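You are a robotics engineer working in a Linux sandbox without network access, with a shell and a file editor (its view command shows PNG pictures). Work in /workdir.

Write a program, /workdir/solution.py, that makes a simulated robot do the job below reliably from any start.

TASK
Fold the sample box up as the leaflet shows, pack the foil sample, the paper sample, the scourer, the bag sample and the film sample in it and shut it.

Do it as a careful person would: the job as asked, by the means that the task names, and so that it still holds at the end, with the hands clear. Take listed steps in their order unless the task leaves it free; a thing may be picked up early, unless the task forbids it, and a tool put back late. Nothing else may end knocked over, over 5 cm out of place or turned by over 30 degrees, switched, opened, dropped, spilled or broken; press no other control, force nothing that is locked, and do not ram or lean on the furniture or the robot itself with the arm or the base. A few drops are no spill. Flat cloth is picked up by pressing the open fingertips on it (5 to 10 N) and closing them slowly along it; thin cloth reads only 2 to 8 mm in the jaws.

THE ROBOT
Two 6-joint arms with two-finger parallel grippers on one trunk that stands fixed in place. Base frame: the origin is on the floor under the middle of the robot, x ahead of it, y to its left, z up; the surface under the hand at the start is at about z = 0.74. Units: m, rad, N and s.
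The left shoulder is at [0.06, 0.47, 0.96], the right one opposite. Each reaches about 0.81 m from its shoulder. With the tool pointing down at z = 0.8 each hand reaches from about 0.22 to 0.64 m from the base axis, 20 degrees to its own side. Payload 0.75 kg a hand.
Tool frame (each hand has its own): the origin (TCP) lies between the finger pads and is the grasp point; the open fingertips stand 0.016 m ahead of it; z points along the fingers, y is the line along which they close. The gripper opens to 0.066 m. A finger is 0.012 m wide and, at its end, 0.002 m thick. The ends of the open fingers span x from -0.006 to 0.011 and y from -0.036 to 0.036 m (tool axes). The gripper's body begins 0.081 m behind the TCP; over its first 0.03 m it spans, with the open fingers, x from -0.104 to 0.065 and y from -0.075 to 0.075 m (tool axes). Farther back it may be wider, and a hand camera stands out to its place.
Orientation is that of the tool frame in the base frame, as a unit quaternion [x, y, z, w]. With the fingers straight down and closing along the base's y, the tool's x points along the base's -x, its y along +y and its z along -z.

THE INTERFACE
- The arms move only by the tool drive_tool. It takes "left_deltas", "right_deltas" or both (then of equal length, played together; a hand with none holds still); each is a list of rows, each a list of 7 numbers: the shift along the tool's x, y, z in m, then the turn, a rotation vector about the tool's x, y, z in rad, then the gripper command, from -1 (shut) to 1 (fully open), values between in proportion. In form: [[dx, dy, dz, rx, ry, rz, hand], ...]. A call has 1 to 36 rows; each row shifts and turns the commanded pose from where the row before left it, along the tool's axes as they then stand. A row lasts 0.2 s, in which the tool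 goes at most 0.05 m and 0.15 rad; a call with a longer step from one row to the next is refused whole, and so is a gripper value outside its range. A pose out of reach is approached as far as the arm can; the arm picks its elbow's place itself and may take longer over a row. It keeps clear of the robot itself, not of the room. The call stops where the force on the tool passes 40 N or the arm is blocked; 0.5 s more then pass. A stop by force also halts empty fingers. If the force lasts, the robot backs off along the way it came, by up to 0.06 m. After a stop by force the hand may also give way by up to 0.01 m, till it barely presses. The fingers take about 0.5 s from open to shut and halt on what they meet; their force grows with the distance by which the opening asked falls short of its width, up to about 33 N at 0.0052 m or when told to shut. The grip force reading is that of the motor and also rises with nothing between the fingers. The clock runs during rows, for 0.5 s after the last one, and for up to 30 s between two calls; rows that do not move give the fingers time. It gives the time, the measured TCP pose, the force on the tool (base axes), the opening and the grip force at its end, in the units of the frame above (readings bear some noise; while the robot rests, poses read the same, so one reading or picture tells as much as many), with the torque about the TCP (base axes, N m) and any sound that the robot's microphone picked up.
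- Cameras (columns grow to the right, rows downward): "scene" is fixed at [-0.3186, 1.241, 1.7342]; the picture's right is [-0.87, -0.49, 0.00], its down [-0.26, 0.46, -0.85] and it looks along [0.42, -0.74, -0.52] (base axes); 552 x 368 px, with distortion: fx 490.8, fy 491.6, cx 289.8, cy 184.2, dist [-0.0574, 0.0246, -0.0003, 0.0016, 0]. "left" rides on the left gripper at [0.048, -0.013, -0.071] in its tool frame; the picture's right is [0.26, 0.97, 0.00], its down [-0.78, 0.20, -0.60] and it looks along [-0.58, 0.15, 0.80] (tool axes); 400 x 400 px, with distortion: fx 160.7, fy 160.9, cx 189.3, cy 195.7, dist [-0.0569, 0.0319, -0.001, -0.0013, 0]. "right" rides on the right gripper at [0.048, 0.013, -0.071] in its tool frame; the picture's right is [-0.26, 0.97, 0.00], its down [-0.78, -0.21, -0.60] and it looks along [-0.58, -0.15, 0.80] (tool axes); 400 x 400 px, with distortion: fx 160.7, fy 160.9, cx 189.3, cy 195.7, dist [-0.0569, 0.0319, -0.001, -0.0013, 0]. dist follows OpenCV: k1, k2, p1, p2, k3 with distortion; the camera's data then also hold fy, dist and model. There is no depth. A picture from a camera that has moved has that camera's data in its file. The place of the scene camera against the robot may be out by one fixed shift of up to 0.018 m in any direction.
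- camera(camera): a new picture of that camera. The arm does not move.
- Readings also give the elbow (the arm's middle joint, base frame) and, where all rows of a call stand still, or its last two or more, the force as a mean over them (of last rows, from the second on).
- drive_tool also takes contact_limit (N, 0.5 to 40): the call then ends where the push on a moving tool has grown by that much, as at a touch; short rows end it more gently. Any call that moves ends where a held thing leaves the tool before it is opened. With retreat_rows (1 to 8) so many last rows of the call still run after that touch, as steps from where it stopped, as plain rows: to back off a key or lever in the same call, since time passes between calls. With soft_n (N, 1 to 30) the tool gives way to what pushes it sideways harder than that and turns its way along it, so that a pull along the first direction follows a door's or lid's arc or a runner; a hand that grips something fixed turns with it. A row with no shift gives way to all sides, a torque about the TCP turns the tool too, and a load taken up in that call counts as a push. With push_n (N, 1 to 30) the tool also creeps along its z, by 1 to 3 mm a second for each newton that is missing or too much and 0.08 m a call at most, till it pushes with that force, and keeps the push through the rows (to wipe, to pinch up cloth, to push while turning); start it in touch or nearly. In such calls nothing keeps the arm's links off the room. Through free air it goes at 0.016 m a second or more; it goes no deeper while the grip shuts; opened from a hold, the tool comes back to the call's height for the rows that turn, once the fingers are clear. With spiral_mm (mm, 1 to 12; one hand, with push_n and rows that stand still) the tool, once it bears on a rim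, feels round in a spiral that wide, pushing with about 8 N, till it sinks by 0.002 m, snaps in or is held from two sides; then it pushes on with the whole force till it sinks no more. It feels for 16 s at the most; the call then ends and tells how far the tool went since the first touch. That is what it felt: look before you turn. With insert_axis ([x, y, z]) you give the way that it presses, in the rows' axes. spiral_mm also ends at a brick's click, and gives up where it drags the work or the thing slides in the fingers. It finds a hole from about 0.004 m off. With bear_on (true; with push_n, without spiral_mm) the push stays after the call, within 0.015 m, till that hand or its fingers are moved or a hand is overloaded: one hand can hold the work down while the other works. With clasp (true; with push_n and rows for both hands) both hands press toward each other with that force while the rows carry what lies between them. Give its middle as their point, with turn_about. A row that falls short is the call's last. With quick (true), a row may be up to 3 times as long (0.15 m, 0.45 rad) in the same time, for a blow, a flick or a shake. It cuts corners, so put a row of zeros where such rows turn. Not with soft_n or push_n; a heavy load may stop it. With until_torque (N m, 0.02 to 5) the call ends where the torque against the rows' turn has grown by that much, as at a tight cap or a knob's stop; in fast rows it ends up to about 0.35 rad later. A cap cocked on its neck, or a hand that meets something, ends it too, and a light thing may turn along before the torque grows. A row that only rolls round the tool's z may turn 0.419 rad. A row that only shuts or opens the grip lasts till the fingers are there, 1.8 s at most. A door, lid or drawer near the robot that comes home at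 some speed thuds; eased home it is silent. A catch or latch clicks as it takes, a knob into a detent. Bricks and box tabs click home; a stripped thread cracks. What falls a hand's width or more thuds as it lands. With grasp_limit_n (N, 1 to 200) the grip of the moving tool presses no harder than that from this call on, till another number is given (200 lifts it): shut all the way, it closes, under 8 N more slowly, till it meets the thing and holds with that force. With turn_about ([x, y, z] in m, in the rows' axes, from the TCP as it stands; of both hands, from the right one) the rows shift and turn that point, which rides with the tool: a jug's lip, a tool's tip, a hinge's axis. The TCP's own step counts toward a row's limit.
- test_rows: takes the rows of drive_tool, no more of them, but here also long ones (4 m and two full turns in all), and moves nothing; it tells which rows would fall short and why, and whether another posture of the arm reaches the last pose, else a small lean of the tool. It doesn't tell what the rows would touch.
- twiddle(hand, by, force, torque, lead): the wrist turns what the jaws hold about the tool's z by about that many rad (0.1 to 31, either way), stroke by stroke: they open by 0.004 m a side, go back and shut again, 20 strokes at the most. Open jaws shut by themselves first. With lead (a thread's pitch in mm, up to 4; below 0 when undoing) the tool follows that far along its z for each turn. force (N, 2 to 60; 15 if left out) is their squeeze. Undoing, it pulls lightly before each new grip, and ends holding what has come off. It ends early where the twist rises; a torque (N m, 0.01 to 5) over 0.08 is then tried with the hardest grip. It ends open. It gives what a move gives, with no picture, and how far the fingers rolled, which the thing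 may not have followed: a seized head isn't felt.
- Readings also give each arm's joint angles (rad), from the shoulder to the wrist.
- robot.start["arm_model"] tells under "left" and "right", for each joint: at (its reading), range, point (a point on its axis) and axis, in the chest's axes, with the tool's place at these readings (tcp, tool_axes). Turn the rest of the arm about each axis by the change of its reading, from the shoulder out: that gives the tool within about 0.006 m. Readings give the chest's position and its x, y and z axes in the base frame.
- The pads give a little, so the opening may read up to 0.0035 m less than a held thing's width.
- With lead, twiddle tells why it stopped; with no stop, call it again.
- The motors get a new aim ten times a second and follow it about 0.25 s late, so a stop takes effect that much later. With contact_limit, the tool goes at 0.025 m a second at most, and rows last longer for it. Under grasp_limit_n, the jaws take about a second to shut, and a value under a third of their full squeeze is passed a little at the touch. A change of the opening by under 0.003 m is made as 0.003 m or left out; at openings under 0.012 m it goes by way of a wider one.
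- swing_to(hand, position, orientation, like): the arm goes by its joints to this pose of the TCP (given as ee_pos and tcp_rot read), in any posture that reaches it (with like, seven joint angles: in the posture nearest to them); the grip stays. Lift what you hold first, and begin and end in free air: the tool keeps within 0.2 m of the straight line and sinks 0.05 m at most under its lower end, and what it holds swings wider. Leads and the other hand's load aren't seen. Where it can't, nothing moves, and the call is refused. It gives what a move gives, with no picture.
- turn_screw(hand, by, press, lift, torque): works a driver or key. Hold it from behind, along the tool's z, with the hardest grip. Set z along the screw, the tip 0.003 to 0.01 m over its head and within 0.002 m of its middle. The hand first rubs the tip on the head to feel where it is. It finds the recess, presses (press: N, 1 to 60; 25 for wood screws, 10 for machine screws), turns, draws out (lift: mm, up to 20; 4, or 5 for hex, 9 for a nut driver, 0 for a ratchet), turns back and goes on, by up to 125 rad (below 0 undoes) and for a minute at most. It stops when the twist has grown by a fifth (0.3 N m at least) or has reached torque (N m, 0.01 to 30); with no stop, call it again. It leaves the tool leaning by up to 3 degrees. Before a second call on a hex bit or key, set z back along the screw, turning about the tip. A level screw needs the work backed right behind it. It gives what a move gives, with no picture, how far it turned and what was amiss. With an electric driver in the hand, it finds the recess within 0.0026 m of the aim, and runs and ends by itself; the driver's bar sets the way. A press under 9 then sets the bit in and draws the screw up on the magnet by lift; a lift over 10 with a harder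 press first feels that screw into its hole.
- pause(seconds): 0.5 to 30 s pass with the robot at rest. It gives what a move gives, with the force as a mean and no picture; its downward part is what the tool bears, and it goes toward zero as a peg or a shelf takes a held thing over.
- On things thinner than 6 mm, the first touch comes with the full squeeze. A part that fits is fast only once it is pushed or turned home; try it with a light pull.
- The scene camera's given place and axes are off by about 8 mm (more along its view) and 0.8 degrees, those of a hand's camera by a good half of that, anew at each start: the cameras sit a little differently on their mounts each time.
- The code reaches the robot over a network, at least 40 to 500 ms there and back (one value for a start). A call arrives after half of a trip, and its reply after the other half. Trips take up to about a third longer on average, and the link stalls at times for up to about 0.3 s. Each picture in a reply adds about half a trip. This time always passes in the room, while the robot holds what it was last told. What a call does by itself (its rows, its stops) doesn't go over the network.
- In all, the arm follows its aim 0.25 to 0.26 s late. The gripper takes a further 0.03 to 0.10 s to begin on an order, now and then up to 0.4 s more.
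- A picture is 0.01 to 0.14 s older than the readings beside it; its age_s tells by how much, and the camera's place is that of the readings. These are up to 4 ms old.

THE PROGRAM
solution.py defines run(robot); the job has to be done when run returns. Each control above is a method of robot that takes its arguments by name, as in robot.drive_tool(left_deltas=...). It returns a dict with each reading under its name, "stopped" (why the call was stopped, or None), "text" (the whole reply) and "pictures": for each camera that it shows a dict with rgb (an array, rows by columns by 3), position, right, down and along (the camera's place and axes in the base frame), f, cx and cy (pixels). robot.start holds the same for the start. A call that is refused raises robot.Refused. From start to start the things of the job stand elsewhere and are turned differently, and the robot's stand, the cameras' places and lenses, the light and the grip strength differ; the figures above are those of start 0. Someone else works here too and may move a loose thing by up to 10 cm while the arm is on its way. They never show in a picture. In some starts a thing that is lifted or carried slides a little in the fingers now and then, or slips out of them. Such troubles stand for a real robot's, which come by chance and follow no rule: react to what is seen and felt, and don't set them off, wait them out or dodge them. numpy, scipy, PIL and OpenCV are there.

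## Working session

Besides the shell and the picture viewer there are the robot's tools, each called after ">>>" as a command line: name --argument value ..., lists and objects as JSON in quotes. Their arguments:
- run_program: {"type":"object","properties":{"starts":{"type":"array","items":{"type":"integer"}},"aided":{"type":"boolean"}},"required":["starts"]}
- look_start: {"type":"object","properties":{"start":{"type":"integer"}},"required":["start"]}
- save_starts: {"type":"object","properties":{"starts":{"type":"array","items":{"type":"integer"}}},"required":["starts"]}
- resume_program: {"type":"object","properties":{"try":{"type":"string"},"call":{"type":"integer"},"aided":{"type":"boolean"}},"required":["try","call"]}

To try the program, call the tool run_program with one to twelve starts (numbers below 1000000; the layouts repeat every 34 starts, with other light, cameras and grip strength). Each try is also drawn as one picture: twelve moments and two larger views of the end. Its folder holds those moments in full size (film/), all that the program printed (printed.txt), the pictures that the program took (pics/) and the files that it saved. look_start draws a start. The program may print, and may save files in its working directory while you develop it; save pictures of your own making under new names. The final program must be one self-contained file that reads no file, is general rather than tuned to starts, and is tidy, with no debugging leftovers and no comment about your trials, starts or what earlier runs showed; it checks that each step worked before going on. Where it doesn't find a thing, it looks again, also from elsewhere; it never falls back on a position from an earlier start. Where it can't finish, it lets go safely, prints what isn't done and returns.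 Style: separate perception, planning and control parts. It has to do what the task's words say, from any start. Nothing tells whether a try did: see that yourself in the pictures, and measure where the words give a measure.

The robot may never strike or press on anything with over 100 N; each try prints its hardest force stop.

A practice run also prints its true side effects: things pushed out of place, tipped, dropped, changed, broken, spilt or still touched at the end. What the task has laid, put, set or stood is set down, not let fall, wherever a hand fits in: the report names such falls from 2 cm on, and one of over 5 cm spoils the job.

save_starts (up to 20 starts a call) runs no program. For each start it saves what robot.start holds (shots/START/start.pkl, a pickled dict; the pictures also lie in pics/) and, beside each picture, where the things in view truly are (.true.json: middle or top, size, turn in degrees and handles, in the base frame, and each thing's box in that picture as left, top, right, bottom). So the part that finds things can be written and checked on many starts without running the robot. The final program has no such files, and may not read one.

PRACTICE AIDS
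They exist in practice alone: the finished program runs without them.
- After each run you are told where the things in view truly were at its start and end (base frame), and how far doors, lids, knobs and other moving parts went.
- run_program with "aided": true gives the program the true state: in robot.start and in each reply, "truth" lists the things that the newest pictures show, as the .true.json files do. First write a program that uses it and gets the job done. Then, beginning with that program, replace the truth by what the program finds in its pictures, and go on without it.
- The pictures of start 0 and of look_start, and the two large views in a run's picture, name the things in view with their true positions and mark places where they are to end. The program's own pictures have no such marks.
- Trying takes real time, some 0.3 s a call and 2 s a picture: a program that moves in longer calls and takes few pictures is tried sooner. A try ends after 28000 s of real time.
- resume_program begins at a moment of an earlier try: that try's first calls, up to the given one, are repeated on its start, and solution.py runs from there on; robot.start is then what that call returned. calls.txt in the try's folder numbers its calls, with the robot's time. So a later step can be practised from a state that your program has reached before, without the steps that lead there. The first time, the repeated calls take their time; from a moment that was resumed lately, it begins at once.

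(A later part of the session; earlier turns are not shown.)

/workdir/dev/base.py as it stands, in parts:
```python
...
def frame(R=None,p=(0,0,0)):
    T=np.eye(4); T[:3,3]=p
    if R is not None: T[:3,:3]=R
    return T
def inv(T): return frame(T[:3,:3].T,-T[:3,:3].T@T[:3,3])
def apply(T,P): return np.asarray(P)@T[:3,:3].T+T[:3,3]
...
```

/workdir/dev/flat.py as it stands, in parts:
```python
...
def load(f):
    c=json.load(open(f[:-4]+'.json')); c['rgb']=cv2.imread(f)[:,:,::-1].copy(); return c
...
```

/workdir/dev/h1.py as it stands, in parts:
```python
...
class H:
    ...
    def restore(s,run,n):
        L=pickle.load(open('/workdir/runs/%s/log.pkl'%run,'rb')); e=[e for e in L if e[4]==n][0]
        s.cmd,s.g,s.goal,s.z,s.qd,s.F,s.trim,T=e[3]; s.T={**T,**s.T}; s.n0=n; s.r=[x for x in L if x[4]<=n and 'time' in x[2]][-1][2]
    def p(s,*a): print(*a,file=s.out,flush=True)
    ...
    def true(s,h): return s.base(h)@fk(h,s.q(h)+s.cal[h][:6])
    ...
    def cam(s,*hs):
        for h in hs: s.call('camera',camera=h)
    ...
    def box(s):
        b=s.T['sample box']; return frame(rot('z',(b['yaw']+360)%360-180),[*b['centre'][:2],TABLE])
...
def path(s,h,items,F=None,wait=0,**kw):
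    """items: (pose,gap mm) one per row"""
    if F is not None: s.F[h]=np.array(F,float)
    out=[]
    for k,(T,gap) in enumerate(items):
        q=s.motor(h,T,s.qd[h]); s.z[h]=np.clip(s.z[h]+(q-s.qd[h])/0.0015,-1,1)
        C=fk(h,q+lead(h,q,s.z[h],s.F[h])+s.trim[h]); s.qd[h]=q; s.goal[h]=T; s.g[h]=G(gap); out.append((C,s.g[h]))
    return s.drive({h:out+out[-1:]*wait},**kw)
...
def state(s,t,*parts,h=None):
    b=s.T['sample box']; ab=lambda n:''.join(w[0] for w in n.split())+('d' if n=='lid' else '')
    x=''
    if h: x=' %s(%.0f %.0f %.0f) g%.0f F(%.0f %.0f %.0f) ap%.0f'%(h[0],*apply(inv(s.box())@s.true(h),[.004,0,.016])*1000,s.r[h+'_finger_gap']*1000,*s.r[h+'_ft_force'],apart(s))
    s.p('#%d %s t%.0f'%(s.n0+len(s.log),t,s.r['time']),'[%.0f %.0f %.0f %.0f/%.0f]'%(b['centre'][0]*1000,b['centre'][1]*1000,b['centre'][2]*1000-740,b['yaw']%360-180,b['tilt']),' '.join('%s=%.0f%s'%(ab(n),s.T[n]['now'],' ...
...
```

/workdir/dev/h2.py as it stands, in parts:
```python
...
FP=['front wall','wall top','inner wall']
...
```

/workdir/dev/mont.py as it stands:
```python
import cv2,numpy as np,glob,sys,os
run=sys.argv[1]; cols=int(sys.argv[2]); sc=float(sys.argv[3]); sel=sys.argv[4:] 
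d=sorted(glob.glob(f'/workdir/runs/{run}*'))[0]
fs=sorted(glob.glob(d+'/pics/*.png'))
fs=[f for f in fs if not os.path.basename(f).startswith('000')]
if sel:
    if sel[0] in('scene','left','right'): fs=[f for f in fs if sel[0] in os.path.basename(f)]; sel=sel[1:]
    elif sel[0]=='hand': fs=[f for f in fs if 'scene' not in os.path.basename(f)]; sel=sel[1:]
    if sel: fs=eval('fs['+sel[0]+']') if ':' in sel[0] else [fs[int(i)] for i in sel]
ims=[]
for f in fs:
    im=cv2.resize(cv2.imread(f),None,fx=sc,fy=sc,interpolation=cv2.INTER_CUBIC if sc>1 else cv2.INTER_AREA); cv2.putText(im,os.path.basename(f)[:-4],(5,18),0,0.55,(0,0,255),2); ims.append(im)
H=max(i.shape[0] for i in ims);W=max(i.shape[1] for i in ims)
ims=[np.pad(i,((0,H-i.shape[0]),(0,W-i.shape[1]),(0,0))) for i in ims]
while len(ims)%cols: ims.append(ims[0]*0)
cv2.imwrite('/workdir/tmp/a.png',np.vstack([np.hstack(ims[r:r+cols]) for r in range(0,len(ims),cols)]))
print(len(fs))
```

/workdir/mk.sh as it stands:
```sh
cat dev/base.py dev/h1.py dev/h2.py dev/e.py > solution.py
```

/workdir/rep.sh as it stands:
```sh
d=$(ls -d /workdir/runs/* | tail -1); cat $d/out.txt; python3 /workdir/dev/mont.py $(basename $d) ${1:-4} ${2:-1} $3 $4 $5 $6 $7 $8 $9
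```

```bash
cd /workdir && python3 -c "
import pickle
L=pickle.load(open('runs/068_start8/log.pkl','rb'))
for e in L[-4:]:
    print(e[4],e[0],[l for l in e[2]['text'].split('\n') if not l.startswith(('left','right','chest'))], [k for k in e[2] if not k.startswith(('left','right','chest'))])
for t in L[-1][2]['truth']:
    if 'wall' in t['name'] or t['name'] in('sample box','sample box inside'): print({k:v for k,v in t.items() if k!='box'})
"
```

```text
210 drive_tool ['time: 368.6'] ['stopped', 'text', 'time', 'truth', 'pictures']
211 drive_tool ['time: 370.0'] ['stopped', 'text', 'time', 'truth', 'pictures']
212 drive_tool ['time: 371.3'] ['stopped', 'text', 'time', 'truth', 'pictures']
213 camera ['taken'] ['stopped', 'text', 'taken', 'truth', 'pictures']
{'name': 'sample box', 'centre': [0.421, 0.025, 0.742], 'size': [0.218, 0.178, 0.003], 'yaw': 178.0, 'tilt': 0, 'foot_top_z': [0.74, 0.743]}
{'name': 'sample box inside', 'top': [0.421, 0.023, 0.743], 'size': [0.191, 0.141], 'yaw': 178.0}
{'name': 'sample box inner wall', 'centre': [0.424, 0.107, 0.771], 'handles': [[0.424, 0.108, 0.752]], 'moves': 'turns', 'axis': [1.0, -0.03, 0.0], 'pivot': [0.424, 0.107, 0.798], 'now': 104.8, 'shut_open': [90.0, 0.0]}
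{'name': 'sample box front wall', 'centre': [0.424, 0.114, 0.769], 'moves': 'turns', 'axis': [1.0, -0.03, 0.0], 'pivot': [0.424, 0.114, 0.741], 'now': 90.0, 'shut_open': [90.0, 0.0]}
{'name': 'sample box wall top', 'centre': [0.424, 0.11, 0.797], 'moves': 'turns', 'axis': [1.0, -0.03, 0.0], 'pivot': [0.424, 0.114, 0.796], 'now': 75.5, 'shut_open': [90.0, 0.0]}
{'name': 'sample box back wall', 'centre': [0.417, -0.092, 0.742], 'moves': 'turns', 'axis': [-1.0, 0.03, 0.0], 'pivot': [0.418, -0.064, 0.742], 'now': -0.1, 'shut_open': [90.0, 0.0]}
```

```bash
cd /workdir && cat > dev/e.py <<'EOF'
def exp(s):
    s.restore('068_start8',211); s.cam('scene'); h='right'
    def r(t):
        state(s,t+' f%.0f/%.1f L%s'%(s.r['left_grasp_force'],s.r['left_finger_gap']*1000,np.round(s.r['left_ft_force'])),*FP,h=h); s.p([l for l in s.r['text'].split('\n') if not l.startswith(('left','right','chest','time'))],np.round(apply(inv(B)@s.true('left'),[.004,0,.016])*1000,1))
    B=s.box(); L=s.goal['left']
    s.path('left',[(frame(p=[0,0,-.002])@L,0)],[0,0,-16],wait=2,grasp_limit_n=8); r('down')
    s.path('left',[(frame(p=[0,0,-.004])@L,0)],[0,0,-22],wait=2,grasp_limit_n=8); r('down')
    s.path('left',[(frame(p=[0,0,-.004])@L,0)],[0,0,-22],wait=2,grasp_limit_n=4); r('4N')
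    s.path('left',[(frame(p=[0,0,-.004])@L,0)],[0,0,-10],wait=2,grasp_limit_n=15); r('15N')
    s.path('left',[(frame(p=[0,0,-.004])@L,20)],[0,0,0],wait=3); r('open')
    s.path(h,[(s.goal[h],0)],[0,0,-10],wait=2); r('F10')
    s.path(h,[(frame(p=[0,0,.02])@s.goal[h],0)],[0,0,0],wait=2); r('off')
    s.cam('scene')
EOF
sh mk.sh && python3 - <<'EOF'
import json,glob
for t in json.load(open('/workdir/shots/8/pics/000_scene.true.json')) if isinstance(json.load(open('/workdir/shots/8/pics/000_scene.true.json')),list) else json.load(open('/workdir/shots/8/pics/000_scene.true.json'))['things']:
    if 'handles' in t: print(t['name'],t['handles'],t.get('pivot'))
EOF
```

```text
sample box lid flap [[0.439, -0.331, 0.741]] [0.438, -0.292, 0.741]
sample box left lid wing [[0.581, -0.223, 0.741]] [0.542, -0.207, 0.741]
sample box right lid wing [[0.294, -0.226, 0.741]] [0.333, -0.209, 0.741]
sample box right front ear [[0.301, 0.157, 0.741]] [0.297, 0.105, 0.741]
sample box right back ear [[0.304, -0.119, 0.741]] [0.299, -0.067, 0.741]
```

>>> resume_program --try "runs/068_start8" --call 211 --aided true

```text
start 8: the program ran to its end; ended at 381 s after 9 calls; force stops 0; side effects: none; picture: runs/069_start8/film.png
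truly, at the start (base frame, m): sample box middle [0.435, 0.021, 0.741], turned -179.0 degrees; foil sample middle [0.352, 0.297, 0.751], turned -5.0 degrees; sample box inside top [0.435, 0.019, 0.743], turned -179.0 degrees; paper sample middle [0.37, 0.386, 0.751], turned -163.0 degrees; scourer middle [0.618, -0.522, 0.751], turned 153.0 degrees; bag sample middle [0.338, -0.469, 0.753], turned 20.0 degrees; film sample middle [0.549, -0.414, 0.753], turned 32.0 degrees; sample box lid flap middle [0.439, -0.315, 0.741], turned to 0.0 degrees (shut 90.0, open 0.0); sample box lid middle [0.437, -0.208, 0.741], turned to 0.0 degrees (shut 90.0, open 0.0); sample box left lid wing middle [0.563, -0.21, 0.741], turned to 0.0 degrees (shut 90.0, open 0.0); sample box right lid wing middle [0.311, -0.213, 0.741], turned to 0.0 degrees (shut 90.0, open 0.0); sample box right side middle [0.298, 0.019, 0.741], turned to 0.0 degrees (shut 90.0, open 0.0); sample box right front ear middle [0.297, 0.134, 0.741], turned to -0.0 degrees (shut 90.0, open 0.0); sample box back wall middle [0.436, -0.096, 0.741], turned to -0.0 degrees (shut 90.0, open 0.0); sample box front wall middle [0.433, 0.137, 0.741], turned to -0.0 degrees (shut 90.0, open 0.0); sample box right back ear middle [0.3, -0.096, 0.741], turned to 0.0 degrees (shut 90.0, open 0.0)
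truly, at the end (base frame, m): sample box middle [0.421, 0.024, 0.742], turned 178.0 degrees; foil sample middle [0.352, 0.297, 0.751], turned -5.0 degrees; sample box inside top [0.42, 0.023, 0.743], turned 178.0 degrees; paper sample middle [0.37, 0.386, 0.751], turned -163.0 degrees; scourer middle [0.618, -0.522, 0.751], turned 153.0 degrees; bag sample middle [0.338, -0.469, 0.753], turned 20.0 degrees; film sample middle [0.549, -0.414, 0.753], turned 32.0 degrees; sample box front wall middle [0.423, 0.114, 0.769], turned to 89.6 degrees (shut 90.0, open 0.0); sample box inner wall middle [0.423, 0.107, 0.771], turned to 99.0 degrees (shut 90.0, open 0.0); sample box right front ear middle [0.343, 0.112, 0.77], turned to 89.6 degrees (shut 90.0, open 0.0); sample box wall top middle [0.423, 0.11, 0.797], turned to 80.1 degrees (shut 90.0, open 0.0); sample box left side middle [0.529, 0.021, 0.769], turned to 91.0 degrees (shut 90.0, open 0.0); sample box right side middle [0.311, 0.027, 0.769], turned to 88.8 degrees (shut 90.0, open 0.0); sample box lid middle [0.414, -0.204, 0.741], turned to -0.0 degrees (shut 90.0, open 0.0); sample box left lid wing middle [0.54, -0.211, 0.742], turned to 0.2 degrees (shut 90.0, open 0.0); sample box right lid wing middle [0.288, -0.204, 0.742], turned to 0.1 degrees (shut 90.0, open 0.0)
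truly, parts that move: sample box lid flap turns from 90 (shut) to 0 (open) degrees: 0 at the start, 0 to 0 on the way, 0 at the end; sample box lid turns from 90 (shut) to 0 (open) degrees: 0 at the start, 0 to 0.1 on the way, -0 at the end; sample box left lid wing turns from 90 (shut) to 0 (open) degrees: 0 at the start, 0 to 0.2 on the way, 0.2 at the end; sample box right lid wing turns from 90 (shut) to 0 (open) degrees: 0 at the start, 0 to 0.1 on the way, 0.1 at the end; sample box right side turns from 90 (shut) to 0 (open) degrees: 0 at the start, 0 to 88.8 on the way, 88.8 at the end; sample box right front ear turns from 90 (shut) to 0 (open) degrees: -0 at the start, -0 to 89.6 on the way, 89.6 at the end; sample box back wall turns from 90 (shut) to 0 (open) degrees: -0 at the start, -0.1 to -0 on the way, 0 at the end; sample box front wall turns from 90 (shut) to 0 (open) degrees: -0 at the start, -0 to 90.5 on the way, 89.6 at the end
```

```bash
cd /workdir && sh rep.sh 2 1.5
```

```text
#213 down f7/9.2 L[-4.  4. 11.] t372 [421 25 2 -2/0] fw=90 wt=80 iw=101 r(-67 96 61) g0 F(0 2 32) ap28
[] [53.1 84.2 13.5]
#214 down f8/9.5 L[ 12. -10.  14.] t374 [422 25 2 -2/0] fw=90 wt=80 iw=101 r(-68 96 61) g0 F(2 3 33) ap27 heard: click, click
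['heard: click, click'] [50.6 84.1  4.7]
#215 4N f4/9.2 L[ 11. -10.  14.] t375 [422 25 2 -2/0] fw=90 wt=80 iw=101 r(-69 96 61) g0 F(1 2 32) ap27
[] [50.4 84.8  4.2]
#216 15N f13/8.9 L[-10.   8.   2.] t376 [422 25 2 -2/0] fw=90 wt=80 iw=101 r(-69 96 61) g0 F(-1 1 32) ap27
[] [50.4 84.8  4.2]
#217 open f0/19.7 L[-17.  15.   2.] t378 [422 25 2 -2/0] fw=90 wt=80 iw=99 r(-69 96 61) g0 F(1 1 32) ap27
[] [51.  84.6  6.7]
#218 F10 f0/19.7 L[-16.  12.   1.] t379 [422 25 2 -2/0] fw=90 wt=80 iw=99 r(-69 97 61) g0 F(0 2 10) ap28
[] [51.6 84.1  7.2]
#219 off f0/19.7 L[-14.  11.   2.] t381 [421 24 2 -2/0] fw=90 wt=80 iw=99 r(-70 98 81) g0 F(8 12 -10) ap28
[] [51.4 84.   7.2]
2
```

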